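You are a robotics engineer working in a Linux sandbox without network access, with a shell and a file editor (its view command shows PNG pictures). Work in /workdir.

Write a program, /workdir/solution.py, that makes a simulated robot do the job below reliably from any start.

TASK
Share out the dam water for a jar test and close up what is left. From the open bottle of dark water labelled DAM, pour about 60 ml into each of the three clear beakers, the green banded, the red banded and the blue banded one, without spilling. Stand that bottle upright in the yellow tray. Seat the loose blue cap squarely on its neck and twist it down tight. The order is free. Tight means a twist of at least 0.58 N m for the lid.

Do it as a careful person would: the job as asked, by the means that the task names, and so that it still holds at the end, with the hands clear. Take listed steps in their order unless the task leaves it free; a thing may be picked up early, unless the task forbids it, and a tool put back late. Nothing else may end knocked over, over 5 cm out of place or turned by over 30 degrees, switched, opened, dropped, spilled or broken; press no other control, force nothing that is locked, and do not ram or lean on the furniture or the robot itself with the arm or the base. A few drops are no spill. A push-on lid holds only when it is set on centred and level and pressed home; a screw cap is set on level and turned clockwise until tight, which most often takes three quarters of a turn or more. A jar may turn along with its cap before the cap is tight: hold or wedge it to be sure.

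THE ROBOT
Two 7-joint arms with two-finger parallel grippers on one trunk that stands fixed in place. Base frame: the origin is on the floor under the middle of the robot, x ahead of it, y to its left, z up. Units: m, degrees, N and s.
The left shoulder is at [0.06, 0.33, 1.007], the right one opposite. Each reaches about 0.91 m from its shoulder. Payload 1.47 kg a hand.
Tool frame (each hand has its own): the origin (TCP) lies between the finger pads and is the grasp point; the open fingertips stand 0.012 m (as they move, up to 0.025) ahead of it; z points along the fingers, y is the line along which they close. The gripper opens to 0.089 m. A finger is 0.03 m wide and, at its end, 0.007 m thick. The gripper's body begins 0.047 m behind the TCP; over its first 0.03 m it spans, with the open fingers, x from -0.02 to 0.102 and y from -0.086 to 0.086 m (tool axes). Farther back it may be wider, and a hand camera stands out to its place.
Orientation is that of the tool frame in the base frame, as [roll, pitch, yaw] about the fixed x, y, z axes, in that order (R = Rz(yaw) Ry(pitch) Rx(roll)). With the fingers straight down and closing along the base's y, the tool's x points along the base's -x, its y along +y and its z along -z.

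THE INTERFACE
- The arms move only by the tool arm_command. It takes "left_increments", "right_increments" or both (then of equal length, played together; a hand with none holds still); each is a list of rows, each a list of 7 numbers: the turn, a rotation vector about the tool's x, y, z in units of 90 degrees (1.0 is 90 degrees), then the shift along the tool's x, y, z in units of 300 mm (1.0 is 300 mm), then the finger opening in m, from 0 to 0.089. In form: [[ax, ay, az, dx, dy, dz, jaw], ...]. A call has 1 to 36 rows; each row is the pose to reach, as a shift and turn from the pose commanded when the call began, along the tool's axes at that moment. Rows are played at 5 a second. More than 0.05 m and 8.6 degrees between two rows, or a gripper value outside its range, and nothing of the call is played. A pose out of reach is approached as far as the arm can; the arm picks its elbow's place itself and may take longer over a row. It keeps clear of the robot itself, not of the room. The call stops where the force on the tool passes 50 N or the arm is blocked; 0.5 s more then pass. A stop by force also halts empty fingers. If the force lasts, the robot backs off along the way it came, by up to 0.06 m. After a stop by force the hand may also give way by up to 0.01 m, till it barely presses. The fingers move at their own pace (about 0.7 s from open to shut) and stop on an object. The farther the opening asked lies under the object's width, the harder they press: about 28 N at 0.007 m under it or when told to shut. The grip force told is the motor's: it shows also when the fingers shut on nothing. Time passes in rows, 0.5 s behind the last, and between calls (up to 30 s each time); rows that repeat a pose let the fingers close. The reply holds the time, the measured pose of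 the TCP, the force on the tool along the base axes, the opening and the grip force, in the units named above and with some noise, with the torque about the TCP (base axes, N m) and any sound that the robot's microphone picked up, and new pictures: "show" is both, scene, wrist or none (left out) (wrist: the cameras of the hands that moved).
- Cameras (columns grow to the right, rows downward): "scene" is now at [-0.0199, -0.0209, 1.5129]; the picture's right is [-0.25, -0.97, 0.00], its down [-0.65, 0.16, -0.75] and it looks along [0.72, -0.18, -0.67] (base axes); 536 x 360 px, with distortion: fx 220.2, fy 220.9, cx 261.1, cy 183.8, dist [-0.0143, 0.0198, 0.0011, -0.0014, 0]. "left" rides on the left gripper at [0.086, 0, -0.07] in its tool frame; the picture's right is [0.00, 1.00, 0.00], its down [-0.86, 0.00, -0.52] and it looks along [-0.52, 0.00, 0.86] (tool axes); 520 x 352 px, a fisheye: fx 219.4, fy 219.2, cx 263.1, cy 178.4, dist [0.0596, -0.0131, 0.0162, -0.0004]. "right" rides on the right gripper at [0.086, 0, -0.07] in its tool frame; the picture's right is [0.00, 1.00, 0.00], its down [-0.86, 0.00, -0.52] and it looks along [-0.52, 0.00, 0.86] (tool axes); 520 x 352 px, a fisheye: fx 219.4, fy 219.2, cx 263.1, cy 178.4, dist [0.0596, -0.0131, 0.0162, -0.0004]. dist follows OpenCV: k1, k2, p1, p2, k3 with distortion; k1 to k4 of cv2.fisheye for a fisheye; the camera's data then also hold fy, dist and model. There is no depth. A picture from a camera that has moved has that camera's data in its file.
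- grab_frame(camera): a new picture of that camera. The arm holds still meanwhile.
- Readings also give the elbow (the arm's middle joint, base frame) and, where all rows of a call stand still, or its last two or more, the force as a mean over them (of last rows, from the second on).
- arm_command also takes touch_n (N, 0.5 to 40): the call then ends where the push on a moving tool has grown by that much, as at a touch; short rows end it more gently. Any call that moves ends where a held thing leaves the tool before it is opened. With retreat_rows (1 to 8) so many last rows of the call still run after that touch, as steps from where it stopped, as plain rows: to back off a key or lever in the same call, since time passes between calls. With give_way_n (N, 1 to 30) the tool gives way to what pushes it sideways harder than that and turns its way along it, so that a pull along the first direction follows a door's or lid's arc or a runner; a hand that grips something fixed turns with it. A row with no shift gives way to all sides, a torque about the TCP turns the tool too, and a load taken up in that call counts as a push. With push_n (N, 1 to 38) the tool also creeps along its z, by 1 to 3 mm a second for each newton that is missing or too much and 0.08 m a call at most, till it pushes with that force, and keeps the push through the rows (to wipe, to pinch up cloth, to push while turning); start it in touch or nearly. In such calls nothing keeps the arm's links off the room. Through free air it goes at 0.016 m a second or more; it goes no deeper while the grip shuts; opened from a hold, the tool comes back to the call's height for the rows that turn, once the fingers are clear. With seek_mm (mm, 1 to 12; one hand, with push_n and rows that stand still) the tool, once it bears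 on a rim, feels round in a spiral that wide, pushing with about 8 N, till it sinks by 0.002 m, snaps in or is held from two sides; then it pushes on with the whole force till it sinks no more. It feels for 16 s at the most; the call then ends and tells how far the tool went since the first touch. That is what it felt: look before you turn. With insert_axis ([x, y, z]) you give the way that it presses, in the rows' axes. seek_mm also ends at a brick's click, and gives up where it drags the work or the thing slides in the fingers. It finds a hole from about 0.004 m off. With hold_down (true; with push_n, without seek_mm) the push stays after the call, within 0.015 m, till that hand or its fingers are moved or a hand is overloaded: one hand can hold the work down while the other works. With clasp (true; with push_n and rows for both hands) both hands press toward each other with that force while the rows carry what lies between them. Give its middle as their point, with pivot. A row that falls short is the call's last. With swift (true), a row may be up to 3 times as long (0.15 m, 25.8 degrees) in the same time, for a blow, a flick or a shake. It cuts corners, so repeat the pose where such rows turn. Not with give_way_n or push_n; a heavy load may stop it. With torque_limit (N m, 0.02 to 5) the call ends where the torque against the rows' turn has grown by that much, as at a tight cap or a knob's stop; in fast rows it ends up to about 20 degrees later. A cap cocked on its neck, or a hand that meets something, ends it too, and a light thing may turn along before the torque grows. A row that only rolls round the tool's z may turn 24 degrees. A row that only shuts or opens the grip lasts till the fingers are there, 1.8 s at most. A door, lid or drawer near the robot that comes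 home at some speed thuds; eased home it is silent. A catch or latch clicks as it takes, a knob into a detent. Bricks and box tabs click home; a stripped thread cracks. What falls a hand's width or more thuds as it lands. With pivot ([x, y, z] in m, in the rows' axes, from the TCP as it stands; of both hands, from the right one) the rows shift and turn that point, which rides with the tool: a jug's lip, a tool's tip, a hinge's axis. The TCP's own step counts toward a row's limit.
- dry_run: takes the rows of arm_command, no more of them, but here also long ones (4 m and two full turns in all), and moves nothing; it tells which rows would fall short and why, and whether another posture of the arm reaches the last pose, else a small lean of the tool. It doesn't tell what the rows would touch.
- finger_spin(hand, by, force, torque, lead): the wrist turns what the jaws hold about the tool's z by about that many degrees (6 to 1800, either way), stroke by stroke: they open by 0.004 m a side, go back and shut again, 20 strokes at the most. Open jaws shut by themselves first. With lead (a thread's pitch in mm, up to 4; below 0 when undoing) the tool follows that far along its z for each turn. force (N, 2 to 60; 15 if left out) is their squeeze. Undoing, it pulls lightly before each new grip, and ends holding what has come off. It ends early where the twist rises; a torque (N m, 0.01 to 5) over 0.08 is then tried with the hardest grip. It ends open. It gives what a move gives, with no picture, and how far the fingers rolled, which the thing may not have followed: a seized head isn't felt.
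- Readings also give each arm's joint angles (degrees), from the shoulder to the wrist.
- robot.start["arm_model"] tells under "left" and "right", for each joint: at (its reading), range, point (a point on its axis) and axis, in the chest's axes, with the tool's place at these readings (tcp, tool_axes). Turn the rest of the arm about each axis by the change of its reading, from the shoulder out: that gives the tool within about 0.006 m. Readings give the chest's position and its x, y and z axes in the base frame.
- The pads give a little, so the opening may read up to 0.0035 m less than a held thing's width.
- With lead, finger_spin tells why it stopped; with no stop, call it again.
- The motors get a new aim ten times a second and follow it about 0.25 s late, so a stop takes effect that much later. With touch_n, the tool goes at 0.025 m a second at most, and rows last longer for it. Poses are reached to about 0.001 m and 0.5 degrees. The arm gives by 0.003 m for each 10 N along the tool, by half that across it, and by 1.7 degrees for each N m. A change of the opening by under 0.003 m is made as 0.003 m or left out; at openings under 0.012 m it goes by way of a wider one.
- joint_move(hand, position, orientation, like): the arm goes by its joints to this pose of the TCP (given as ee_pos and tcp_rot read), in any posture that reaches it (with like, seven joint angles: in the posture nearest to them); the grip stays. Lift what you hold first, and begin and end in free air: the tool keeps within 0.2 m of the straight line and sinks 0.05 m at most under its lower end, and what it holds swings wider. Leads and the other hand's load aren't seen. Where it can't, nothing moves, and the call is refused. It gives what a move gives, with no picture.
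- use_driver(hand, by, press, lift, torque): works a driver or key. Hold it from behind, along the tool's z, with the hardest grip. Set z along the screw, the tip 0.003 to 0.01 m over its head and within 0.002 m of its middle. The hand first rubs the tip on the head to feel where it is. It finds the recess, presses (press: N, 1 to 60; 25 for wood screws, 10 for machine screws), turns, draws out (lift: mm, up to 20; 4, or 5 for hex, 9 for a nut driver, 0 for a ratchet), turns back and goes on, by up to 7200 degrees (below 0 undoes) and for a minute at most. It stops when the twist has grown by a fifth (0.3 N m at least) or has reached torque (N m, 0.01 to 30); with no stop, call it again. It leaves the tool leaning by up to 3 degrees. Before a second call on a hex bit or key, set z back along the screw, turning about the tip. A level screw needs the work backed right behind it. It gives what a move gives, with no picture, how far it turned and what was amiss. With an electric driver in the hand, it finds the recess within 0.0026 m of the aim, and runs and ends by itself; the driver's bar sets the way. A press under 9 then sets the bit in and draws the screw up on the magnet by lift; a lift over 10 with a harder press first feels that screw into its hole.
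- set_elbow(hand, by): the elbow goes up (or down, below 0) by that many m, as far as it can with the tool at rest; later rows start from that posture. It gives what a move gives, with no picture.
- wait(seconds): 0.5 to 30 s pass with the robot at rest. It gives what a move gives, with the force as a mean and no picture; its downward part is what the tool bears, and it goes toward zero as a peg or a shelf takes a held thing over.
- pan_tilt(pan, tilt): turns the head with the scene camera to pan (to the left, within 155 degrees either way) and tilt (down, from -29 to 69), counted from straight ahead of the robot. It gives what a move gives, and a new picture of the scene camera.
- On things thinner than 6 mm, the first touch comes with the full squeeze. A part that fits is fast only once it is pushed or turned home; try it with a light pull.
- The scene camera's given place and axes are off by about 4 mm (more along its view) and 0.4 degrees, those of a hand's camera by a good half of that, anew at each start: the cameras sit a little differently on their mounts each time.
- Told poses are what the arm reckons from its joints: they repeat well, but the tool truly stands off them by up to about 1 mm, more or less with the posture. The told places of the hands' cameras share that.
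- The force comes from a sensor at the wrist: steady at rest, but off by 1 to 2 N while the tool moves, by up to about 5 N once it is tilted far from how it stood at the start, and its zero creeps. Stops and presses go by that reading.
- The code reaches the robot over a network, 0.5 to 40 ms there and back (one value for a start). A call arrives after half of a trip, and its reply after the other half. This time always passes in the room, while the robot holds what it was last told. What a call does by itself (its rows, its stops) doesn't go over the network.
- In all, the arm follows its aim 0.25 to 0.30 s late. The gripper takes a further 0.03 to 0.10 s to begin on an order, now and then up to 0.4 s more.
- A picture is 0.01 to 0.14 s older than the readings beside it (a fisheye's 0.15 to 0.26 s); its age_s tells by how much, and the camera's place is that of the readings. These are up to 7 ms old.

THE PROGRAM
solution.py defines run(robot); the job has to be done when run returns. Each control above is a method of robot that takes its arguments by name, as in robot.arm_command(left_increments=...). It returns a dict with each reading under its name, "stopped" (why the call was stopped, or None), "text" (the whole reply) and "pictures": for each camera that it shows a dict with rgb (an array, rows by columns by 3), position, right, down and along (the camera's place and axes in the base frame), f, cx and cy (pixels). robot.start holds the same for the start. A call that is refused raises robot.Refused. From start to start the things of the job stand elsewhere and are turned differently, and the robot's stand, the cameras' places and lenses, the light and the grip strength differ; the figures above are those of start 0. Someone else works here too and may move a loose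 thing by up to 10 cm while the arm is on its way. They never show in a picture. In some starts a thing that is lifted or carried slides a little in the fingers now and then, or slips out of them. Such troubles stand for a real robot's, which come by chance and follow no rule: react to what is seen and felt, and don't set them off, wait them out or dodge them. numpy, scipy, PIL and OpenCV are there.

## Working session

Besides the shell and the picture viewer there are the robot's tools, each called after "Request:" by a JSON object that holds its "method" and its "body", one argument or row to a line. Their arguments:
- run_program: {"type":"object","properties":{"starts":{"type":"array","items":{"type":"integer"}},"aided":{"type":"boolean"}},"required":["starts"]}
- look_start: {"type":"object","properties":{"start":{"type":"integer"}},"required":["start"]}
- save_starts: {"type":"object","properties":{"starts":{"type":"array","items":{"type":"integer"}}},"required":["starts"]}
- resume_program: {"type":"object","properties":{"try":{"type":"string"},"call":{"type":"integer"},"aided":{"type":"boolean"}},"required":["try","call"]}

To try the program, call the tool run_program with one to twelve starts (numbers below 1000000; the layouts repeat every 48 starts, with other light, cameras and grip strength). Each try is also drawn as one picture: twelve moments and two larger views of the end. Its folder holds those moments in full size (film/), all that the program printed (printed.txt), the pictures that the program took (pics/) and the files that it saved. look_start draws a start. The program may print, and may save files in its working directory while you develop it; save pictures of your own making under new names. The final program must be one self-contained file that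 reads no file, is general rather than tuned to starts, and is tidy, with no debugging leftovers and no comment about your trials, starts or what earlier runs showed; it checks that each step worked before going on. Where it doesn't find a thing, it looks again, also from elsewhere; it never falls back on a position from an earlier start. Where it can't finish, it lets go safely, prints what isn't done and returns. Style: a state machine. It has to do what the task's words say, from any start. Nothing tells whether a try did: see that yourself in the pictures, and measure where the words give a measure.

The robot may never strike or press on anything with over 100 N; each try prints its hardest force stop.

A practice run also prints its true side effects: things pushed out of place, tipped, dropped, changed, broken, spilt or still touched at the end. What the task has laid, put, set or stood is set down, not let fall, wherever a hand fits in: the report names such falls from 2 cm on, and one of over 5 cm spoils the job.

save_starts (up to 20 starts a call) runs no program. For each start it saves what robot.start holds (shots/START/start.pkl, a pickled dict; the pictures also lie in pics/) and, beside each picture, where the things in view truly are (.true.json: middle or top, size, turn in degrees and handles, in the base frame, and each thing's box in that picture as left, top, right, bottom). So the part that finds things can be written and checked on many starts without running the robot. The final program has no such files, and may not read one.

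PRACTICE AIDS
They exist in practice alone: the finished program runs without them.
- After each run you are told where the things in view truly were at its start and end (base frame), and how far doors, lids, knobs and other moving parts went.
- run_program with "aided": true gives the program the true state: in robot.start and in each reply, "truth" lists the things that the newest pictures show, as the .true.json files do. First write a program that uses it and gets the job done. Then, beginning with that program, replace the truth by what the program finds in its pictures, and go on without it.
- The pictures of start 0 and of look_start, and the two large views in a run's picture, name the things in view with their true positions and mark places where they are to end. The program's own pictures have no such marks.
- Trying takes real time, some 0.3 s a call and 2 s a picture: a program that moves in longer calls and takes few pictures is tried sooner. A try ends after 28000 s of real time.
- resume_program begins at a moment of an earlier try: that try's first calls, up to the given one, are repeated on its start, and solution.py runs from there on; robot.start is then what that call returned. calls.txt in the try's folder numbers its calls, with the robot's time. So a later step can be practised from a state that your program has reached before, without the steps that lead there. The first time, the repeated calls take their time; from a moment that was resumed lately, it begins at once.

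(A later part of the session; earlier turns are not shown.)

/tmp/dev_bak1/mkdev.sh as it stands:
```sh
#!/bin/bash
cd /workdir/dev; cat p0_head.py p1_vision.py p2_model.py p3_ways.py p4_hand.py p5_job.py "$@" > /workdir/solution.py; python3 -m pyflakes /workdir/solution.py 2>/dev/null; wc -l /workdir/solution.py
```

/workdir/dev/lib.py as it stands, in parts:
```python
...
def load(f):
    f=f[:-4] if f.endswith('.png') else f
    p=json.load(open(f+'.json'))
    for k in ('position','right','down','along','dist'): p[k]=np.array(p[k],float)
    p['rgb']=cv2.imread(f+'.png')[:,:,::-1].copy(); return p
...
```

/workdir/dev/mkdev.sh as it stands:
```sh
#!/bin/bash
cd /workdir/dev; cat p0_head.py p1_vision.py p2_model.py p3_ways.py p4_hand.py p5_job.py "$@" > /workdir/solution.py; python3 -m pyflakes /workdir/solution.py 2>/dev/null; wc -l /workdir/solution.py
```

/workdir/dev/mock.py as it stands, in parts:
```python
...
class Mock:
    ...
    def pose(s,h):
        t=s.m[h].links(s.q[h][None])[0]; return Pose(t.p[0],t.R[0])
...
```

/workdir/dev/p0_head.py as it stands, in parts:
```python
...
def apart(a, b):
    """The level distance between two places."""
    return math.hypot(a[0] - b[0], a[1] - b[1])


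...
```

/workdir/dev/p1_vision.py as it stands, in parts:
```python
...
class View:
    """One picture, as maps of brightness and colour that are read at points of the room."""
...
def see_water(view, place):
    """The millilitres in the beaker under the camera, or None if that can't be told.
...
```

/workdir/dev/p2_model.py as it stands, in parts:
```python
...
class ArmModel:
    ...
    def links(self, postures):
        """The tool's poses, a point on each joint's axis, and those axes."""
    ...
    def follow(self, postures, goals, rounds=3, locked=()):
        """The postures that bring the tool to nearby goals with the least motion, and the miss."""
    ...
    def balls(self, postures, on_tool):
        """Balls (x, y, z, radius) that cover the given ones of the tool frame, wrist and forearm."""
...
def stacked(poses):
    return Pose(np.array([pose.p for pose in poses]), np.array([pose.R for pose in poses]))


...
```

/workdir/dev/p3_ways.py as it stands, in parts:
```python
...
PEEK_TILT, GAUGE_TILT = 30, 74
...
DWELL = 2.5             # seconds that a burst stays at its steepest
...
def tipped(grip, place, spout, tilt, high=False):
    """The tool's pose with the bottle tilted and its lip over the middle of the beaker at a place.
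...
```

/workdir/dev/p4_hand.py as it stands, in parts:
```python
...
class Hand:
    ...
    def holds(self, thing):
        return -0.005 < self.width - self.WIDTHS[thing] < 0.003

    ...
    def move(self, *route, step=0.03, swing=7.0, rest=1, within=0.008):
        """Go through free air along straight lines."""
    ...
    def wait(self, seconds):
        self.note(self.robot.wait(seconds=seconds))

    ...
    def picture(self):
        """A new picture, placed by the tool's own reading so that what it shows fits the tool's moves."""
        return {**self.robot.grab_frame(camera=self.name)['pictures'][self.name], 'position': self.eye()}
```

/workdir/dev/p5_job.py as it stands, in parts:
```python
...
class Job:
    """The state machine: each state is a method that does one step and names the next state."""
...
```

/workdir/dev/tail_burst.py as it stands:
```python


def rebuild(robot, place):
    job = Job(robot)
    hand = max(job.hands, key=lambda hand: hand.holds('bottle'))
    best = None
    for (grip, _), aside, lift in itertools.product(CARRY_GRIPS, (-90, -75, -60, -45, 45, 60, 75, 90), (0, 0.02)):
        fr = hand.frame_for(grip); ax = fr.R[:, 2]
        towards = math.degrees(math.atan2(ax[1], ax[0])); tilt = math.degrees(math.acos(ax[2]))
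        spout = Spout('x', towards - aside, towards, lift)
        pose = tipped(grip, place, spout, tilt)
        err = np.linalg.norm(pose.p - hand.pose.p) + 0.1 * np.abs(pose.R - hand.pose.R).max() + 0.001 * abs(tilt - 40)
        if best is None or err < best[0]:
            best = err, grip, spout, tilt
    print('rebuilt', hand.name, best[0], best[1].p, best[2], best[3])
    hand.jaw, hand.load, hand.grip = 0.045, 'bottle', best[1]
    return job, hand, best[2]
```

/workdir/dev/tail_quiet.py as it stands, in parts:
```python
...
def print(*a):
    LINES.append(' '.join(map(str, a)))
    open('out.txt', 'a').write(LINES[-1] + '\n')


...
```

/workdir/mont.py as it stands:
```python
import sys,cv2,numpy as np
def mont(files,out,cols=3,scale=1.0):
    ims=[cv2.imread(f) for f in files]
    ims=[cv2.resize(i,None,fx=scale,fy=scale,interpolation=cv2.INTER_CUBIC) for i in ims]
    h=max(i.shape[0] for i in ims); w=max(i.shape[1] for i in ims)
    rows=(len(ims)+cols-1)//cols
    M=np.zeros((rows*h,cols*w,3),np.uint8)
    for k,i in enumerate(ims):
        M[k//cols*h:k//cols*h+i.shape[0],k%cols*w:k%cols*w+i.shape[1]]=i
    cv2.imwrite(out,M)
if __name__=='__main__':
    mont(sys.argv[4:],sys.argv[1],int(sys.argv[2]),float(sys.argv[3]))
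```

```bash
cd /workdir; head -8 runs/057_start3095/printed.txt; cd runs/057_start3095/pics; ls; python3 /workdir/mont.py /tmp/m.png 3 1.0 $(ls *right.png | tail -7) $(ls *scene.png | tail -1)
```

```text
rebuilt right 0.002229449318616205 [-0.   0.   0.1] Spout(beaker='x', yaw=-21.528737234661065, towards=-81.52873723466107, lift=0.02) 40.32479625646917
range [-175. -116. -175.   30. -175.  -95. -175.] [175. 118. 175. 170. 175. 178. 175.]
40.0 [ 29.2  -8.9 -16.2 131.8 -76.5  12.1 125.1] 0.0000 [ 596.4 -183.9 1045.9]
41.2 [ 29.   -8.6 -16.4 131.9 -76.7  11.  126.1] 0.0000 [ 596.3 -183.1 1043.6]
42.4 [ 28.6  -7.9 -16.6 131.9 -78.5   9.7 128.7] 0.0000 [ 596.1 -182.3 1037.7]
43.5 [ 28.4  -7.7 -16.8 132.  -78.7   8.6 129.6] 0.0000 [ 596.  -181.5 1036.1]
44.7 [ 28.4  -7.7 -17.1 132.1 -77.8   7.6 129.5] 0.0000 [ 595.9 -180.7 1036.7]
45.9 [ 28.4  -7.7 -17.4 132.2 -76.8   6.7 129.3] 0.0000 [ 595.8 -180.  1037.3]
032_right.json
032_right.png
035_right.json
035_right.png
035_scene.json
035_scene.png
036_right.json
036_right.png
038_right.json
038_right.png
040_right.json
040_right.png
042_right.json
042_right.png
044_right.json
044_right.png
049_right.json
049_right.png
```

View /tmp/m.png

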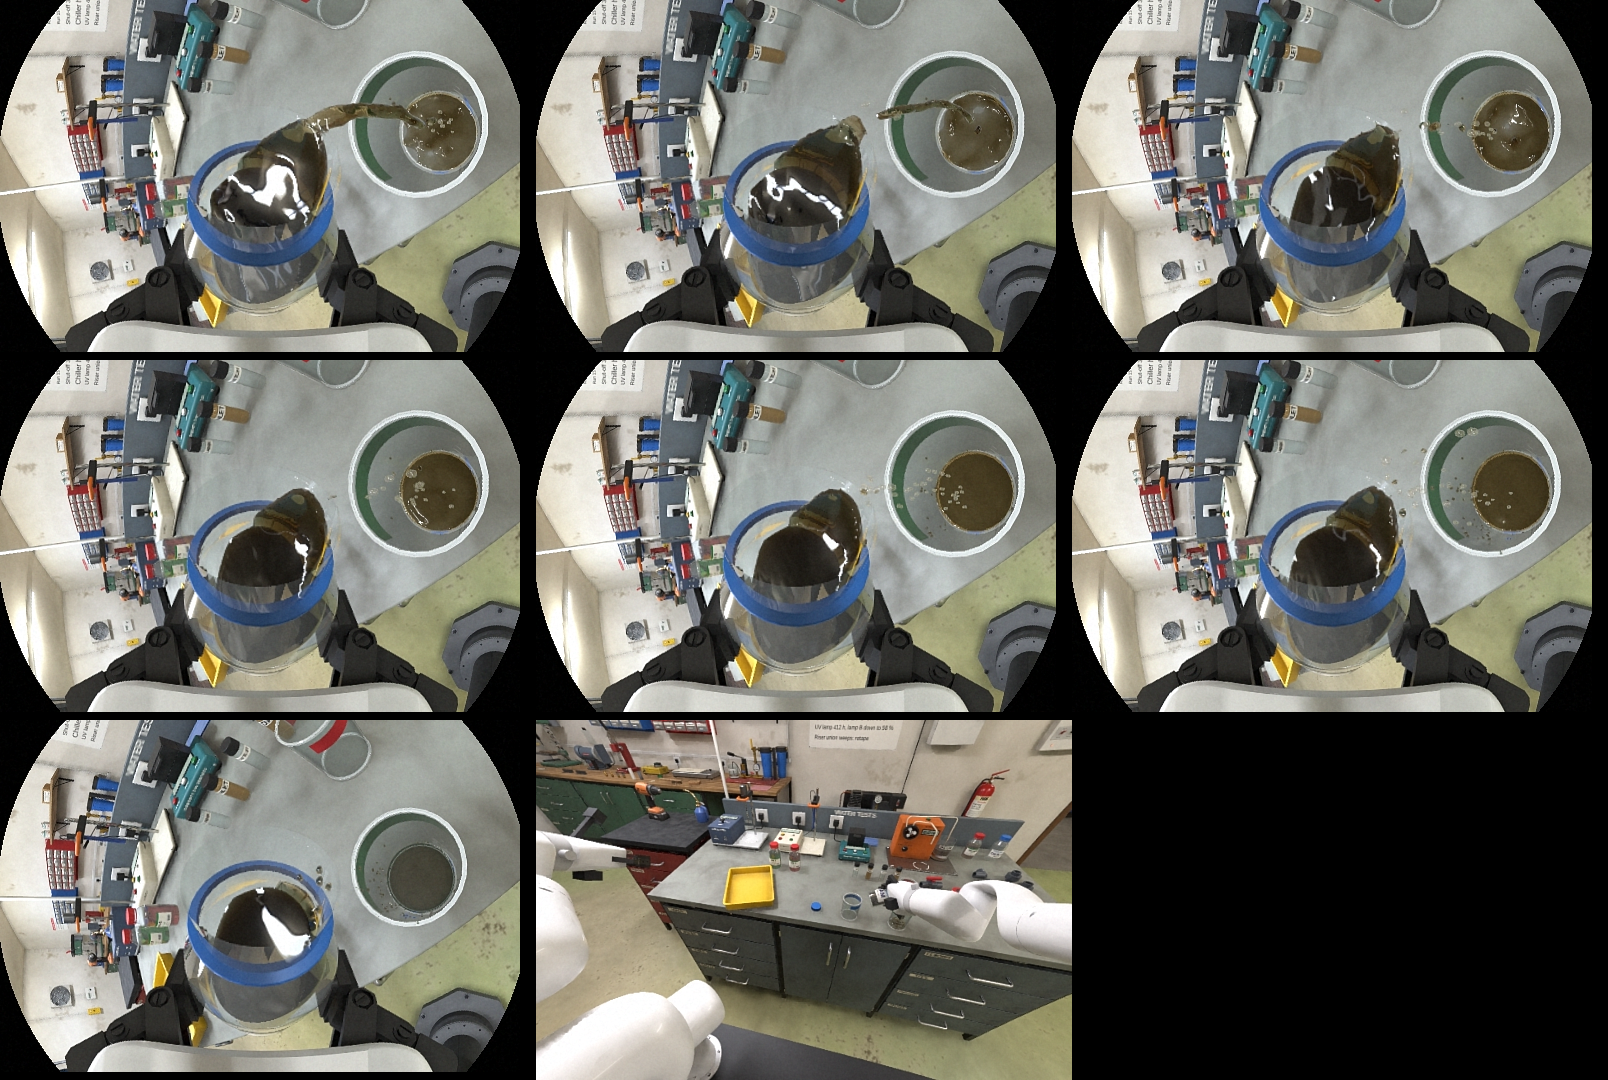

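```bash
cd /workdir/dev; cat > tail_b2.py <<'E'


def run(robot):
    np.set_printoptions(precision=1, suppress=True, linewidth=160)
    job = Job(robot)
    hand = max(job.hands, key=lambda hand: hand.holds('bottle'))
    things = [t for t in robot.start['truth'] if 'beaker' in str(t.get('name'))]
    place = min((np.array(t['middle'][:2]) for t in things), key=lambda p: apart(p, hand.pose.p))
    job, hand, spout = rebuild(robot, place)
    q = hand.posture[None]
    for k, t in enumerate(np.linspace(40, 66, 23)):
        q0 = q
        q, miss = hand.model.follow(q, stacked([tipped(hand.grip, place, spout, t)]))
        tool, points, axes = hand.model.links(q)
        effect = np.concatenate([np.cross(axes, tool.p[:, None] - points), 0.3 * axes], 2)
        if k % 2 == 0:
            print('%.1f' % t, np.degrees(q[0]), 'step %.1f sv %.3f z %.0f' % (np.degrees(np.abs(q - q0).max()), np.linalg.svd(effect[0])[1].min(), tool.p[0, 2] * 1000))
E
./mkdev.sh tail_burst.py tail_b2.py; python3 -c "
import json;print(json.load(open('/workdir/shots/1/pics/000_scene.true.json')))" 2>/dev/null | cut -c1-600; cat truth.py | head -30; cat mock.py
```

```text
1728 /workdir/solution.py
{'time_s': 0.0, 'things': [{'name': 'sample bottle', 'centre': [0.663, -0.169, 0.946], 'size': [0.06, 0.06, 0.133], 'yaw': 88.0, 'tilt': 0, 'foot_top_z': [0.88, 1.013], 'box': [275, 223, 296, 266]}, {'name': 'green banded beaker', 'centre': [0.756, -0.246, 0.925], 'size': [0.072, 0.072, 0.09], 'yaw': 14.0, 'tilt': 0, 'foot_top_z': [0.88, 0.97], 'box': [292, 212, 314, 246]}, {'name': 'red banded beaker', 'centre': [0.775, -0.414, 0.925], 'size': [0.072, 0.072, 0.09], 'yaw': 158.0, 'tilt': 0, 'foot_top_z': [0.88, 0.97], 'box': [335, 206, 359, 238]}, {'name': 'blue banded beaker', 'centre': [0.65
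import json
CAP={1:(.63,-.059),2:(.63,.144),3:(.68,.032),4:(.63,.019),5:(.63,.291),6:(.629,.07),7:(.68,-.006),8:(.63,.084),9:(.68,-.105),10:(.68,-.046),11:(.63,.175),12:(.63,-.023)}
def truth(s):
    s%=48; T={}
    for c in ['scene','left','right']:
        for t in json.load(open(f'/workdir/shots/{s}/pics/000_{c}.true.json'))['things']:
            n=t['name']; p=t.get('centre',t.get('top'))
            if n=='sample bottle': T['bottle']=p[:2]
            elif n.endswith('beaker'): T[n.split()[0]]=p[:2]
            elif n=='yellow fittings tray': T['tray']=p[:2]+[t['yaw']]
            elif n=='lid' and p[2]<0.9: T['cap']=p[:2]
    if s in CAP: T['cap']=list(CAP[s])
    return T
"""Offline mock: kinematics by the program's own model, perception from the truth."""
import sys,pickle,time,io,contextlib,json,os
os.environ['OMP_NUM_THREADS']='1'; os.environ['OPENBLAS_NUM_THREADS']='1'
from truth import truth
for f in ('p0_head.py','p1_vision.py','p2_model.py','p3_ways.py','p4_hand.py','p5_job.py'):
    exec(compile(open('/workdir/dev/'+f).read(),f,'exec'))
def layout(s,rng=None):
    T={k:np.array(v,float) for k,v in truth(s).items()}
    S=pickle.load(open(f'/workdir/shots/{s%48}/start.pkl','rb'))
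    E=json.load(open('/workdir/dev/edges.json'))[str(s%48)]
    T['cap']=np.array(E['cap']); edge=E['edge']
    if rng is not None:
        for _ in range(200):
            n=rng.choice(['bottle','cap','green','red','blue']); a=rng.uniform(0,6.28); p=T[n]+rng.uniform(.04,.1)*heading(math.degrees(a))[:2]
            R=Room(); R.places=T
            if edge+.04<p[0]<edge+.27 and R.beyond_tray(p)>.05 and all(apart(p,T[k])>.085 for k in T if k not in(n,'tray')):
                T[n]=p; break
    return S,T,edge
class Refused(Exception): pass
class Mock:
    Refused=Refused
    def __init__(s,S,T,edge):
        s.start=S; s.T=T; s.edge=edge; s.t=0; s.log=[]; s.water=255.; s.sh=dict.fromkeys(BEAKERS,0.)
        ch=Pose(np.array(S['chest position']),np.eye(3))
        s.m={h:ArmModel(S['arm_model'][h],ch) for h in('left','right')}
        for m in s.m.values(): m.high[3]=math.radians(181); m.low[3]=math.radians(24)
        s.q={h:np.radians(S[h+'_joint angles']) for h in s.m}; s.w=dict.fromkeys(s.m,OPEN); s.job=None
    def pose(s,h):
        t=s.m[h].links(s.q[h][None])[0]; return Pose(t.p[0],t.R[0])
    def reply(s,stopped=None,text=''):
        r={'stopped':stopped,'text':text,'t':s.t}
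        for i,h in enumerate(('right','left')):
            p=s.pose(h); r[h+'_ee_pos']=p.p.tolist(); r[h+'_tcp_rot']=Rotation.from_matrix(p.R).as_euler('xyz',degrees=True).tolist()
            r[h+'_joint angles']=np.degrees(s.q[h]).tolist(); r[h+'_width']=s.w[h]
            r[h+'_mean force']=[0,0,-(s.water*.00981+.25) if s.job.hands[i].load=='bottle' else 0]; r[h+'_moment']=[0,0,s.t]; r[h+'_ft_force']=[0,0,0]
        return r
    def goto(s,h,pose):
        for p in between(s.pose(h),pose,.03,8): s.q[h]=s.m[h].follow(s.q[h][None],stacked([p]),4)[0][0][...]
    def arm_command(s,touch_n=None,**kw):
        h='left' if 'left_increments' in kw else 'right'; rows=kw[h+'_increments']; b=s.pose(h); assert 1<=len(rows)<=36
        hand=s.job.hands[h=='left']; s.t+=.5; last=np.zeros(6)
        for r in rows:
            d=np.array(r[:6])-last; last=np.array(r[:6]); assert np.linalg.norm(d[3:])*.3<.05
            s.goto(h,Pose(b.p+b.R@np.array(r[3:6])*.3,b.R@Rotation.from_rotvec(np.array(r[:3])*math.pi/2).as_matrix())); s.t+=.2
            s.w[h]=.058 if abs(r[6]-.045)<1e-6 else .0415 if r[6]<.03 else r[6]
            if hand.load and touch_n:
                hand.pose=s.pose(h); f=hand.frame_for(hand.grip).p
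                onb=hand.load=='cap' and 'bottle' in s.T and apart(f,s.T['bottle'])<.01
                if f[2]<BENCH+(SEATED_H if onb else .002):
                    if onb: s.T.pop('cap',None)
                    else: s.T[hand.load]=f[:2]
                    return s.reply('touch')
        return s.reply()
    def dry_run(s,**kw): return {'text':'every row is in reach'}
    def joint_move(s,hand,position,orientation,like):
        g=Pose(np.array(position),Rotation.from_euler('xyz',orientation,degrees=True).as_matrix())
        s.q[hand]=s.m[hand].follow(np.radians(like)[None],stacked([g]),6)[0][0]; s.t+=4; return s.reply()
    def set_elbow(s,hand,by):
        m=s.m[hand]; g=stacked([s.pose(hand)]); q=s.q[hand]; z=lambda q:m.links(q[None])[1][0,3,2]; q0=q
        for _ in range(300):
            tool,points,axes=m.links(q[None]); J=np.concatenate([np.cross(axes,tool.p[:,None]-points),axes],2)[0].T
            n=np.linalg.svd(J)[2][-1]*.03; c=[m.follow(np.clip(q+k*n,m.low,m.high)[None],g,3) for k in(1,-1)]
            c=[a[0] for a,miss in c if miss[0]<1e-3 and z(a[0])>z(q)+1e-5]
            if not c: break
            q=max(c,key=z)
        print('   elbow',hand,np.degrees(q0).round(),np.degrees(q).round())
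        s.q[hand]=q; s.t+=2; return s.reply()
    def grab_frame(s,camera): return {'pictures':{camera:{}}}
    def wait(s,seconds):
        s.t+=seconds; hand=s.job.carrier
        if hand and hand.load=='bottle':
            F=hand.frame_for(hand.grip); x=s.water-kept_at(math.degrees(math.acos(min(1,F.R[2,2])))); b=min(BEAKERS,key=lambda b:apart(s.T[b],F.p+F.R[:,2]*MOUTH_H))
            if x>0: p=max(x-4,0)/1.2; s.sh[b]+=p; s.water-=p
        return s.reply()
    def finger_spin(s,**kw): s.t+=26; return {**s.reply(text='fingers rolled: 240.0\nstrokes: 4\nstopped: the twist at the wrist rose to the torque asked for'),'fingers rolled':240.}
class MJob(Job):
    def view(s,hand): hand.pic=None; return hand
    def take_in(s,view):
        held=[h.load for h in s.hands]; seen={}
        for n,p in s.robot.T.items():
            if n in held and not(n=='bottle' and n in s.room.places): continue
            seen[n]=Sighting(p,np.random.uniform(1,8)); s.room.note(n,seen[n])
        return seen
    def plan(s,hand,ways,start,jaw,touches):
        p=Job.plan(s,hand,ways,start,jaw,touches)
        if start=='here':
            d=p and p.detail
            print('   plan',hand.name,touches,None if p is None else round(p.worth,2),
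              (d.beaker,round(d.yaw),round(d.towards-d.yaw),d.lift) if isinstance(d,Spout) else (np.round(d.place,3),round(math.degrees(math.asin(-d.grip.R[2,2]*.99999)))) if d else '')
            if p: s.robot.log.append((round(float(p.worth),1),touches[0],hand.name))
        return p
    def check_grip(s,*a,**k): return False
def see_held(*a,**k): return Lie(np.zeros(3),0.)
def View(pic,balls): return None
def main(seed,disturb,verbose):
    global see_water,see_tray,see_bench_edge
    S,T,edge=layout(seed,np.random.default_rng(seed) if disturb else None); r=Mock(S,T,edge)
    see_bench_edge=lambda v:edge; see_tray=lambda v,b,l:Sighting(T['tray'],.8)
    def see_water(view,place): return r.sh[min(BEAKERS,key=lambda b:apart(T[b],place))]
    j=r.job=MJob(r); t0=time.time(); buf=io.StringIO()
    with contextlib.redirect_stdout(buf): j.run()
    out=buf.getvalue()
    if verbose: print({k:np.round(v,3).tolist() for k,v in T.items()}); print(out)
    L=out.split('\n'); st=[l for l in L if l and not l.startswith(' ')]
    print(seed,st[-1][:40],'takes',st.count('take_bottle'),'rec',st.count('recover'),'cap',j.capper and j.capper.name,'sim %.0f cpu %.0f'%(r.t,time.time()-t0),'worst',sorted(r.log)[:2],flush=True)
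if __name__=='__main__':
    a=sys.argv[1:]; d='-d' in a; v='-v' in a
    for s in [int(x) for x in a if x[0]!='-']: main(s,d,v)
```

```bash
cd /workdir/dev; sed -i "s/t\['middle'\]/t['centre']/" tail_b2.py; ./mkdev.sh tail_burst.py tail_b2.py
```

```text
1728 /workdir/solution.py
```

Request:
{"method": "resume_program", "body": {
  "try": "052_start3078",
  "call": 24,
  "aided": true
}}

```text
start 3078: the program ran to its end; ended at 32 s after 0 calls; force stops 0; side effects: bottle dam tipped; bottle dam is still touched; picture: runs/058_start3078/film.png
truly, at the start (base frame, m): sample bottle middle [0.827, 0.062, 0.946], turned -41.0 degrees; green banded beaker middle [0.837, -0.169, 0.925], turned -129.0 degrees; red banded beaker middle [0.763, -0.293, 0.925], turned -154.0 degrees; blue banded beaker middle [0.72, 0.005, 0.925], turned -180.0 degrees; yellow fittings tray top [0.709, 0.27, 0.883], turned 0.0 degrees
truly, at the end (base frame, m): sample bottle middle [0.761, 0.054, 1.028], turned -48.0 degrees; green banded beaker middle [0.837, -0.169, 0.925], turned -129.0 degrees; red banded beaker middle [0.763, -0.293, 0.925], turned -154.0 degrees; blue banded beaker middle [0.72, 0.005, 0.925], turned -180.0 degrees; yellow fittings tray top [0.709, 0.27, 0.883], turned 0.0 degrees; lid middle [0.629, 0.07, 0.888], turned 0.0 degrees; lid middle [0.899, 0.225, 1.008], turned -90.0 degrees; sample vial middle [0.95, -0.03, 0.922], turned -90.0 degrees; pH four buffer bottle middle [0.899, 0.225, 0.946], turned -90.0 degrees; fittings tray middle [0.709, 0.27, 0.9], turned 0.0 degrees; sample vial middle [0.95, -0.095, 0.922], turned -90.0 degrees; lid middle [0.899, 0.33, 1.008], turned -90.0 degrees; sample vial middle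 [0.95, -0.16, 0.922], turned -90.0 degrees; pH seven buffer bottle middle [0.899, 0.33, 0.946], turned -90.0 degrees; sample vial middle [0.95, -0.225, 0.922], turned -90.0 degrees; turbidity meter power button middle [1.112, 0.035, 0.936], slid to -0.0 (shut 0.0, open 0.003)
truly, parts that move: electrode arm slides from 0 (shut) to 90 (open) mm: 0.1 at the start, 0.1 to 0.1 on the way, 0.1 at the end; turbidity meter power button slides from 0 (shut) to 3 (open) mm: -0 at the start, -0 to -0 on the way, -0 at the end; turbidity meter zero button slides from 0 (shut) to 3 (open) mm: -0 at the start, -0 to -0 on the way, -0 at the end; turbidity meter read button slides from 0 (shut) to 3 (open) mm: -0 at the start, -0 to -0 on the way, -0 at the end
rebuilt left 0.002116180629648655 [-0.   0.   0.1] Spout(beaker='x', yaw=-71.21245202741505, towards=-131.21245202741505, lift=0) 39.98508334840872
40.0 [  18.3   30.1   -0.9   85.2   61.9   29.4 -121.4] step 0.3 sv 0.082 z 1026
42.4 [  18.7   30.4   -0.7   86.    62.2   27.1 -123.8] step 1.5 sv 0.079 z 1018
44.7 [  19.3   30.3   -0.9   86.5   61.6   25.3 -124.9] step 0.8 sv 0.076 z 1017
47.1 [  20.    30.1   -1.3   86.9   60.7   23.7 -125.8] step 0.8 sv 0.074 z 1018
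49.5 [  20.7   29.9   -1.7   87.3   59.8   22.  -126.6] step 0.8 sv 0.072 z 1019
51.8 [  21.4   29.8   -2.    87.7   59.    20.3 -127.4] step 0.9 sv 0.069 z 1020
54.2 [  22.2   29.7   -2.3   88.1   58.2   18.6 -128.2] step 0.9 sv 0.067 z 1021
56.5 [  22.5   29.9   -2.1   88.7   58.2   16.3 -130.1] step 1.3 sv 0.063 z 1017
58.9 [  22.6   30.4   -1.3   89.3   59.    13.6 -132.8] step 1.4 sv 0.058 z 1009
61.3 [  22.9   30.7   -0.9   89.8   59.1   11.3 -134.8] step 0.9 sv 0.054 z 1006
63.6 [  23.5   30.7   -1.1   90.2   58.6    9.4 -135.9] step 1.0 sv 0.051 z 1006
66.0 [  24.1   30.8   -1.2   90.6   58.     7.5 -137. ] step 1.0 sv 0.048 z 1007
```

Request:
{"method": "resume_program", "body": {
  "try": "050_start3049",
  "call": 26,
  "aided": true
}}

```text
start 3049: the program ran to its end; ended at 34 s after 0 calls; force stops 0; side effects: bottle dam tipped; bottle dam is still touched; picture: runs/059_start3049/film.png
truly, at the start (base frame, m): sample bottle middle [0.736, 0.295, 0.946], turned -91.0 degrees; green banded beaker middle [0.607, 0.035, 0.925], turned 139.0 degrees; red banded beaker middle [0.753, -0.107, 0.925], turned 158.0 degrees; blue banded beaker middle [0.602, 0.178, 0.925], turned 172.0 degrees; yellow fittings tray top [0.69, 0.584, 0.883], turned -102.0 degrees
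truly, at the end (base frame, m): sample bottle middle [0.647, 0.08, 1.017], turned -113.0 degrees; green banded beaker middle [0.607, 0.035, 0.925], turned 139.0 degrees; red banded beaker middle [0.753, -0.107, 0.925], turned 158.0 degrees; blue banded beaker middle [0.602, 0.178, 0.925], turned 172.0 degrees; yellow fittings tray top [0.69, 0.584, 0.883], turned -102.0 degrees; lid middle [0.63, 0.259, 0.888], turned 0.0 degrees; sample vial middle [0.9, -0.03, 0.922], turned -90.0 degrees; sample vial middle [0.9, -0.095, 0.922], turned -90.0 degrees; sample vial middle [0.9, -0.16, 0.922], turned -90.0 degrees; sample vial middle [0.9, -0.225, 0.922], turned -90.0 degrees; lid middle [0.9, 0.414, 1.008], turned -90.0 degrees; pH four buffer bottle middle [0.9, 0.414, 0.946], turned -90.0 degrees; turbidity meter power button middle [1.062, 0.035, 0.936], slid to -0.0 (shut 0.0, open 0.003); turbidity meter zero button middle [1.062, -0.02, 0.936], slid to -0.0 (shut 0.0, open 0.003)
truly, parts that move: vials drawer slides from 0 (shut) to 368 (open) mm: 0 at the start, 0 to 0 on the way, 0 at the end; electrode arm slides from 0 (shut) to 90 (open) mm: 0.1 at the start, 0.1 to 0.1 on the way, 0.1 at the end; turbidity meter power button slides from 0 (shut) to 3 (open) mm: -0 at the start, -0 to -0 on the way, -0 at the end; turbidity meter zero button slides from 0 (shut) to 3 (open) mm: -0 at the start, -0 to -0 on the way, -0 at the end
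rebuilt left 0.005662741120941764 [-0.   0.   0.1] Spout(beaker='x', yaw=-88.77274954405263, towards=-133.77274954405263, lift=0) 39.82505030255714
40.0 [   4.3   14.8   11.   103.6   49.5   42.1 -123.6] step 1.3 sv 0.101 z 1015
42.4 [   5.    14.3   10.9  104.3   48.2   40.1 -123.8] step 0.9 sv 0.099 z 1015
44.7 [   5.6   13.8   10.7  105.    46.7   38.3 -123.8] step 0.9 sv 0.097 z 1016
47.1 [   6.3   13.3   10.5  105.6   45.1   36.5 -123.7] step 0.9 sv 0.095 z 1017
49.5 [   7.    12.8   10.4  106.3   43.5   34.6 -123.5] step 1.0 sv 0.092 z 1018
51.8 [   7.7   12.3   10.2  107.    41.8   32.6 -123.2] step 1.0 sv 0.089 z 1019
54.2 [   8.4   12.2   10.2  108.2   40.6   30.  -123.7] step 1.5 sv 0.085 z 1014
56.5 [   9.1   12.4   10.2  109.6   39.8   26.9 -124.4] step 1.5 sv 0.080 z 1006
58.9 [   9.9   12.1   10.   110.5   38.    24.6 -124. ] step 1.0 sv 0.076 z 1006
61.3 [  10.8   11.8    9.6  111.3   35.9   22.5 -123.3] step 1.1 sv 0.072 z 1006
63.6 [  11.8   11.4    9.1  112.2   33.5   20.4 -122.3] step 1.2 sv 0.068 z 1007
66.0 [  12.8   11.1    8.4  113.1   30.9   18.3 -121.1] step 1.3 sv 0.064 z 1008
```

Request:
{"method": "resume_program", "body": {
  "try": "056_start3097",
  "call": 26,
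  "aided": true
}}

```text
start 3097: the program ran to its end; ended at 35 s after 0 calls; force stops 0; side effects: bottle dam tipped; bottle dam is still touched; picture: runs/060_start3097/film.png
truly, at the start (base frame, m): sample bottle middle [0.736, 0.295, 0.946], turned -91.0 degrees; green banded beaker middle [0.607, 0.035, 0.925], turned 139.0 degrees; red banded beaker middle [0.753, -0.107, 0.925], turned 158.0 degrees; blue banded beaker middle [0.602, 0.178, 0.925], turned 172.0 degrees; yellow fittings tray top [0.69, 0.584, 0.883], turned -102.0 degrees; lid middle [0.63, 0.259, 0.888], turned 0.0 degrees
truly, at the end (base frame, m): sample bottle middle [0.65, 0.082, 1.02], turned -111.0 degrees; green banded beaker middle [0.607, 0.035, 0.925], turned 139.0 degrees; red banded beaker middle [0.753, -0.107, 0.925], turned 158.0 degrees; blue banded beaker middle [0.602, 0.178, 0.925], turned 172.0 degrees; yellow fittings tray top [0.69, 0.584, 0.883], turned -102.0 degrees; lid middle [0.63, 0.259, 0.888], turned 0.0 degrees; sample vial middle [0.9, -0.03, 0.922], turned -90.0 degrees; sample vial middle [0.9, -0.095, 0.922], turned -90.0 degrees; sample vial middle [0.9, -0.16, 0.922], turned -90.0 degrees; sample vial middle [0.9, -0.225, 0.922], turned -90.0 degrees; lid middle [0.9, 0.414, 1.008], turned -90.0 degrees; turbidity meter power button middle [1.062, 0.035, 0.936], slid to -0.0 (shut 0.0, open 0.003); pH four buffer bottle middle [0.9, 0.414, 0.946], turned -90.0 degrees; turbidity meter zero button middle [1.062, -0.02, 0.936], slid to -0.0 (shut 0.0, open 0.003); turbidity meter read button middle [1.062, -0.075, 0.936], slid to -0.0 (shut 0.0, open 0.003)
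truly, parts that move: vials drawer slides from 0 (shut) to 368 (open) mm: 0 at the start, 0 to 0 on the way, 0 at the end; electrode arm slides from 0 (shut) to 90 (open) mm: 0.1 at the start, 0.1 to 0.1 on the way, 0.1 at the end; turbidity meter power button slides from 0 (shut) to 3 (open) mm: -0 at the start, -0 to -0 on the way, -0 at the end; turbidity meter zero button slides from 0 (shut) to 3 (open) mm: -0 at the start, -0 to -0 on the way, -0 at the end; turbidity meter read button slides from 0 (shut) to 3 (open) mm: -0 at the start, -0 to -0 on the way, -0 at the end
rebuilt left 0.0039795296352518415 [-0.   0.   0.1] Spout(beaker='x', yaw=-88.47339343595769, towards=-133.4733934359577, lift=0) 39.93537070518732
40.0 [   4.5   14.6   10.9  103.9   49.6   41.8 -123.4] step 0.6 sv 0.101 z 1015
42.4 [   5.1   14.2   10.8  104.6   48.3   39.8 -123.6] step 0.9 sv 0.099 z 1015
44.7 [   5.8   13.7   10.6  105.2   46.7   38.  -123.5] step 0.9 sv 0.097 z 1016
47.1 [   6.5   13.2   10.5  105.8   45.1   36.2 -123.4] step 0.9 sv 0.094 z 1017
49.5 [   7.2   12.7   10.3  106.5   43.5   34.3 -123.2] step 0.9 sv 0.092 z 1018
51.8 [   7.9   12.2   10.1  107.2   41.7   32.4 -122.9] step 1.0 sv 0.089 z 1019
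54.2 [   8.6   12.1   10.1  108.3   40.5   29.7 -123.3] step 1.5 sv 0.085 z 1014
56.5 [   9.3   12.3   10.1  109.7   39.6   26.6 -124. ] step 1.5 sv 0.080 z 1006
58.9 [  10.1   12.     9.8  110.6   37.8   24.4 -123.6] step 1.0 sv 0.076 z 1006
61.3 [  11.    11.7    9.4  111.5   35.7   22.3 -122.8] step 1.1 sv 0.072 z 1006
63.6 [  12.    11.4    8.9  112.4   33.3   20.2 -121.8] step 1.2 sv 0.068 z 1007
66.0 [  13.1   11.1    8.2  113.3   30.6   18.1 -120.5] step 1.4 sv 0.064 z 1008
```

Request:
{"method": "resume_program", "body": {
  "try": "055_start3094",
  "call": 100,
  "aided": true
}}

```text
start 3094: the program ran to its end; ended at 145 s after 0 calls; force stops 0; side effects: bottle dam tipped; bottle dam is still touched; picture: runs/061_start3094/film.png
truly, at the start (base frame, m): sample bottle middle [0.71, 0.117, 0.946], turned 8.0 degrees; green banded beaker middle [0.735, -0.031, 0.925], turned -79.0 degrees; red banded beaker middle [0.688, -0.288, 0.925], turned 104.0 degrees; blue banded beaker middle [0.578, -0.03, 0.925], turned -89.0 degrees; yellow fittings tray top [0.721, 0.317, 0.883], turned -92.0 degrees
truly, at the end (base frame, m): sample bottle middle [0.683, -0.222, 1.047], turned -14.0 degrees; green banded beaker middle [0.735, -0.031, 0.925], turned -79.0 degrees; red banded beaker middle [0.688, -0.288, 0.925], turned 104.0 degrees; blue banded beaker middle [0.578, -0.03, 0.925], turned -89.0 degrees; yellow fittings tray top [0.721, 0.317, 0.883], turned -92.0 degrees; sample vial middle [0.9, -0.225, 0.922], turned -90.0 degrees; sample vial middle [0.9, -0.16, 0.922], turned -90.0 degrees; ball valve handle middle [0.88, -0.38, 0.94], turned to -0.0 degrees (shut 0.0, open 90.0); sample vial middle [0.9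, -0.095, 0.922], turned -90.0 degrees; ball valve middle [0.88, -0.38, 0.902], turned -80.0 degrees; sample vial middle [0.9, -0.03, 0.922], turned -90.0 degrees; lid middle [0.63, 0.104, 0.888], turned 0.0 degrees; thread tape middle [0.87, -0.5, 0.888], turned 139.0 degrees; turbidity meter read button middle [1.062, -0.075, 0.936], slid to -0.0 (shut 0.0, open 0.003); pump rollers middle [1.115, -0.28, 1.045], turned to -0.0 degrees (shut 0.0, open 360.0); turbidity meter zero button middle [1.062, -0.02, 0.936], slid to -0.0 (shut 0.0, open 0.003)
truly, parts that move: electrode arm slides from 0 (shut) to 90 (open) mm: 0.1 at the start, 0.1 to 0.1 on the way, 0.1 at the end; ball valve handle turns from 0 (shut) to 90 (open) degrees: -0 at the start, -0 to -0 on the way, -0 at the end; elbows drawer slides from 0 (shut) to 368 (open) mm: 0 at the start, 0 to 0 on the way, 0 at the end; dosing pump dose dial turns from 0 (shut) to 120 (open) degrees: -0 at the start, -0 to -0 on the way, -0 at the end; turbidity meter read button slides from 0 (shut) to 3 (open) mm: -0 at the start, -0 to -0 on the way, -0 at the end; pump rollers turns from 0 (shut) to 360 (open) degrees: -0 at the start, -0 to -0 on the way, -0 at the end; turbidity meter zero button slides from 0 (shut) to 3 (open) mm: -0 at the start, -0 to -0 on the way, -0 at the end
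rebuilt right 0.004076588656500196 [-0.   0.   0.1] Spout(beaker='x', yaw=-25.74174901536537, towards=-85.74174901536537, lift=0.02) 40.01746617528071
40.0 [ 14.    4.9  -7.  118.  -67.7   9.1 117.6] step 0.9 sv 0.041 z 1046
42.4 [ 13.7   5.7  -7.5 118.3 -68.6   6.8 120.3] step 2.1 sv 0.037 z 1038
44.7 [ 13.2   5.9  -7.4 118.7 -66.5   4.9 119.8] step 1.6 sv 0.033 z 1037
47.1 [ 12.4   5.8  -7.  119.3 -62.8   3.2 117.9] step 1.9 sv 0.030 z 1038
49.5 [ 11.4   5.8  -6.2 120.  -58.5   1.6 115.2] step 2.3 sv 0.026 z 1039
51.8 [ 10.1   5.7  -5.  120.9 -53.2  -0.  111.7] step 2.8 sv 0.023 z 1040
54.2 [  8.    5.6  -2.7 122.  -46.5  -1.6 106.9] step 3.5 sv 0.020 z 1041
56.5 [  6.1   6.   -0.7 123.1 -41.8  -3.6 103.8] step 1.3 sv 0.016 z 1037
58.9 [  3.9   6.9   1.3 124.1 -38.7  -6.1 102.3] step 1.6 sv 0.013 z 1029
61.3 [ -4.    7.5   9.6 125.  -34.3  -7.6  99. ] step 6.3 sv 0.013 z 1026
63.6 [-16.3   8.1  22.5 125.6 -30.9  -8.2  96.4] step 6.3 sv 0.015 z 1026
66.0 [-27.    9.1  33.6 125.8 -30.   -8.6  95.9] step 5.2 sv 0.018 z 1027
```

Request:
{"method": "resume_program", "body": {
  "try": "056_start3100",
  "call": 26,
  "aided": true
}}

```text
start 3100: the program ran to its end; ended at 34 s after 0 calls; force stops 0; side effects: bottle dam tipped; bottle dam is still touched; picture: runs/062_start3100/film.png
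truly, at the start (base frame, m): sample bottle middle [0.689, -0.149, 0.946], turned 144.0 degrees; green banded beaker middle [0.793, -0.186, 0.925], turned -164.0 degrees; red banded beaker middle [0.708, -0.442, 0.925], turned 104.0 degrees; blue banded beaker middle [0.777, -0.31, 0.925], turned -59.0 degrees; yellow fittings tray top [0.735, 0.176, 0.883], turned 132.0 degrees
truly, at the end (base frame, m): sample bottle middle [0.714, -0.327, 1.029], turned 138.0 degrees; green banded beaker middle [0.793, -0.186, 0.925], turned -164.0 degrees; red banded beaker middle [0.708, -0.442, 0.925], turned 104.0 degrees; blue banded beaker middle [0.777, -0.31, 0.925], turned -59.0 degrees; yellow fittings tray top [0.735, 0.176, 0.883], turned 132.0 degrees; ball valve handle middle [0.93, -0.43, 0.94], turned to -0.0 degrees (shut 0.0, open 90.0); sample vial middle [0.95, -0.275, 0.922], turned -90.0 degrees; ball valve middle [0.93, -0.43, 0.902], turned -80.0 degrees; sample vial middle [0.95, -0.21, 0.922], turned -90.0 degrees; lid middle [0.68, -0.073, 0.888], turned 0.0 degrees; sample vial middle [0.95, -0.145, 0.922], turned -90.0 degrees; thread tape middle [0.92, -0.55, 0.888], turned 139.0 degrees; sample vial middle [0.95, -0.08, 0.922], turned -90.0 degrees; pipe elbow middle [0.781, -0.507, 0.673], turned -93.0 degrees; elbows drawer middle [0.758, -0.637, 0.706], slid to 0.0 (shut 0.0, open 0.368)
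truly, parts that move: ball valve handle turns from 0 (shut) to 90 (open) degrees: -0 at the start, -0 to -0 on the way, -0 at the end; elbows drawer slides from 0 (shut) to 368 (open) mm: 0 at the start, 0 to 0 on the way, 0 at the end
rebuilt right 0.0023219575146709074 [-0.   0.   0.1] Spout(beaker='x', yaw=-43.45328447391425, towards=16.546715526085748, lift=0) 40.20074687340353
40.0 [ 21.5  26.9  -7.4  85.9 -55.3  68.3  59.6] step 0.4 sv 0.101 z 1026
42.4 [ 21.5  28.1  -7.2  85.2 -54.7  69.5  57.9] step 0.7 sv 0.100 z 1018
44.7 [ 21.4  28.9  -7.   83.8 -53.9  71.2  55.5] step 1.3 sv 0.099 z 1017
47.1 [ 21.4  29.8  -6.8  82.2 -53.1  73.2  52.8] step 1.3 sv 0.097 z 1018
49.5 [ 21.4  30.7  -6.6  80.5 -52.4  75.1  50.2] step 1.3 sv 0.094 z 1019
51.8 [ 21.4  31.7  -6.5  78.6 -51.8  77.1  47.7] step 1.3 sv 0.092 z 1020
54.2 [ 21.4  32.7  -6.4  76.7 -51.3  79.2  45.1] step 1.3 sv 0.090 z 1021
56.5 [ 21.4  34.   -6.3  75.2 -50.9  80.8  43.1] step 0.8 sv 0.088 z 1017
58.9 [ 21.4  35.6  -6.2  74.  -50.5  82.1  41.5] step 0.8 sv 0.086 z 1009
61.3 [ 21.4  37.   -6.1  72.3 -50.2  83.8  39.4] step 1.2 sv 0.084 z 1006
63.6 [ 21.5  38.4  -6.1  70.1 -49.9  85.8  36.9] step 1.3 sv 0.081 z 1006
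66.0 [ 21.6  39.8  -6.1  67.7 -49.6  87.9  34.4] step 1.3 sv 0.077 z 1007
```

```bash
cd /workdir/dev; cat > tail_b3.py <<'E'


def run(robot):
    np.set_printoptions(precision=1, suppress=True, linewidth=160)
    job = Job(robot)
    hand = max(job.hands, key=lambda hand: hand.holds('bottle'))
    things = [t for t in robot.start['truth'] if 'beaker' in str(t.get('name'))]
    place = min((np.array(t['centre'][:2]) for t in things), key=lambda p: apart(p, hand.pose.p))
    job, hand, spout = rebuild(robot, place)
    place = place + (hand.pose.p - tipped(hand.grip, place, spout, 40).p)[:2] + SHIFT
    spout = spout._replace(lift=spout.lift if LIFT is None else LIFT)
    tilt = 40

    def tip(to, swing):
        nonlocal tilt
        tilts = np.linspace(tilt, to, max(1, math.ceil(abs(to - tilt) / swing)) + 1)[1:]
        hand.move(*(tipped(hand.grip, place, spout, each) for each in tilts), swing=8)
        tilt = to
    tip(40, 4)
    for begin, steepest in BURSTS:
        if begin > tilt:
            tip(begin, 4)
        tip(steepest, SPEED)
        hand.picture()
        print(np.degrees(hand.posture))
        hand.wait(DWELL)
        tip(min(steepest - 10, GAUGE_TILT), 4)
        hand.wait(1.5)
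        print(steepest, see_water(View(hand.picture(), hand.balls()), place))
E
cat > mkb.sh <<'E'
#!/bin/bash
cd /workdir/dev; echo "$1" > tail_par.py; ./mkdev.sh tail_burst.py tail_par.py tail_b3.py
E
chmod +x mkb.sh; ./mkb.sh "SHIFT=np.zeros(2); LIFT=None; SPEED=1.2; BURSTS=[(40,65.89),(62,71.5)]"
```

```text
1741 /workdir/solution.py
```

Request:
{"method": "resume_program", "body": {
  "try": "056_start3095",
  "call": 26,
  "aided": true
}}

```text
start 3095: the program ran to its end; ended at 59 s after 14 calls; force stops 0; side effects: bottle dam tipped; bottle dam is still touched; picture: runs/063_start3095/film.png
truly, at the start (base frame, m): sample bottle middle [0.748, 0.118, 0.946], turned -142.0 degrees; green banded beaker middle [0.609, -0.251, 0.925], turned -101.0 degrees; red banded beaker middle [0.776, -0.292, 0.925], turned 170.0 degrees; blue banded beaker middle [0.62, -0.062, 0.925], turned -157.0 degrees; yellow fittings tray top [0.688, 0.396, 0.883], turned 20.0 degrees
truly, at the end (base frame, m): sample bottle middle [0.598, -0.176, 1.027], turned -169.0 degrees; green banded beaker middle [0.609, -0.251, 0.925], turned -102.0 degrees; red banded beaker middle [0.776, -0.292, 0.925], turned 170.0 degrees; blue banded beaker middle [0.62, -0.062, 0.925], turned -157.0 degrees; yellow fittings tray top [0.688, 0.396, 0.883], turned 20.0 degrees; lid middle [0.63, 0.077, 0.888], turned 0.0 degrees; sample vial middle [0.9, -0.145, 0.922], turned -90.0 degrees; sample vial middle [0.9, -0.21, 0.922], turned -90.0 degrees; sample vial middle [0.9, -0.08, 0.922], turned -90.0 degrees; sample vial middle [0.9, -0.275, 0.922], turned -90.0 degrees; ball valve handle middle [0.88, -0.43, 0.94], turned to -0.0 degrees (shut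 0.0, open 90.0); ball valve middle [0.88, -0.43, 0.902], turned -80.0 degrees
truly, parts that move: ball valve handle turns from 0 (shut) to 90 (open) degrees: -0 at the start, -0 to -0 on the way, -0 at the end
rebuilt right 0.0021065269889261645 [-0.   0.   0.1] Spout(beaker='x', yaw=-21.528737234661065, towards=-81.52873723466107, lift=0.02) 40.32479625646917
[ 32.6  -3.9 -28.1 133.9 -68.9 -11.7 133.7]
65.89 18.428979873657227
[ -8.4  -2.1  10.4 133.4 -71.6 -18.1 140.8]
71.5 50.511958541350914
```

Request:
{"method": "resume_program", "body": {
  "try": "055_start3094",
  "call": 100,
  "aided": true
}}

```text
start 3094: the program ran to its end; ended at 168 s after 14 calls; force stops 0; side effects: bottle dam tipped; bottle dam is still touched; picture: runs/064_start3094/film.png
truly, at the start (base frame, m): sample bottle middle [0.71, 0.117, 0.946], turned 8.0 degrees; green banded beaker middle [0.735, -0.031, 0.925], turned -79.0 degrees; red banded beaker middle [0.688, -0.288, 0.925], turned 104.0 degrees; blue banded beaker middle [0.578, -0.03, 0.925], turned -89.0 degrees; yellow fittings tray top [0.721, 0.317, 0.883], turned -92.0 degrees
truly, at the end (base frame, m): sample bottle middle [0.682, -0.212, 1.026], turned -7.0 degrees; green banded beaker middle [0.735, -0.031, 0.925], turned -79.0 degrees; red banded beaker middle [0.688, -0.288, 0.925], turned 104.0 degrees; blue banded beaker middle [0.578, -0.03, 0.925], turned -89.0 degrees; yellow fittings tray top [0.721, 0.317, 0.883], turned -92.0 degrees; sample vial middle [0.9, -0.225, 0.922], turned -90.0 degrees; sample vial middle [0.9, -0.16, 0.922], turned -90.0 degrees; sample vial middle [0.9, -0.095, 0.922], turned -90.0 degrees; ball valve handle middle [0.88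, -0.38, 0.94], turned to -0.0 degrees (shut 0.0, open 90.0); ball valve middle [0.88, -0.38, 0.902], turned -80.0 degrees; sample vial middle [0.9, -0.03, 0.922], turned -90.0 degrees; lid middle [0.63, 0.104, 0.888], turned 0.0 degrees; thread tape middle [0.87, -0.5, 0.888], turned 139.0 degrees; turbidity meter read button middle [1.062, -0.075, 0.936], slid to -0.0 (shut 0.0, open 0.003); pump rollers middle [1.115, -0.28, 1.045], turned to -0.0 degrees (shut 0.0, open 360.0); dosing pump dose dial middle [1.115, -0.28, 0.955], turned to -0.0 degrees (shut 0.0, open 120.0)
truly, parts that move: ball valve handle turns from 0 (shut) to 90 (open) degrees: -0 at the start, -0 to -0 on the way, -0 at the end; turbidity meter read button slides from 0 (shut) to 3 (open) mm: -0 at the start, -0 to -0 on the way, -0 at the end; pump rollers turns from 0 (shut) to 360 (open) degrees: -0 at the start, -0 to -0 on the way, -0 at the end; turbidity meter zero button slides from 0 (shut) to 3 (open) mm: -0 at the start, -0 to -0 on the way, -0 at the end; dosing pump dose dial turns from 0 (shut) to 120 (open) degrees: -0 at the start, -0 to -0 on the way, -0 at the end
rebuilt right 0.004078315291425176 [-0.   0.   0.1] Spout(beaker='x', yaw=-25.74174901536537, towards=-85.74174901536537, lift=0.02) 40.01746617528071
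[-24.5   9.5  30.7 125.2 -30.8  -9.1  96.4]
65.89 None
[-42.8  13.1  49.4 125.1 -31.4  -9.2  97.6]
71.5 45.445248531727174
```

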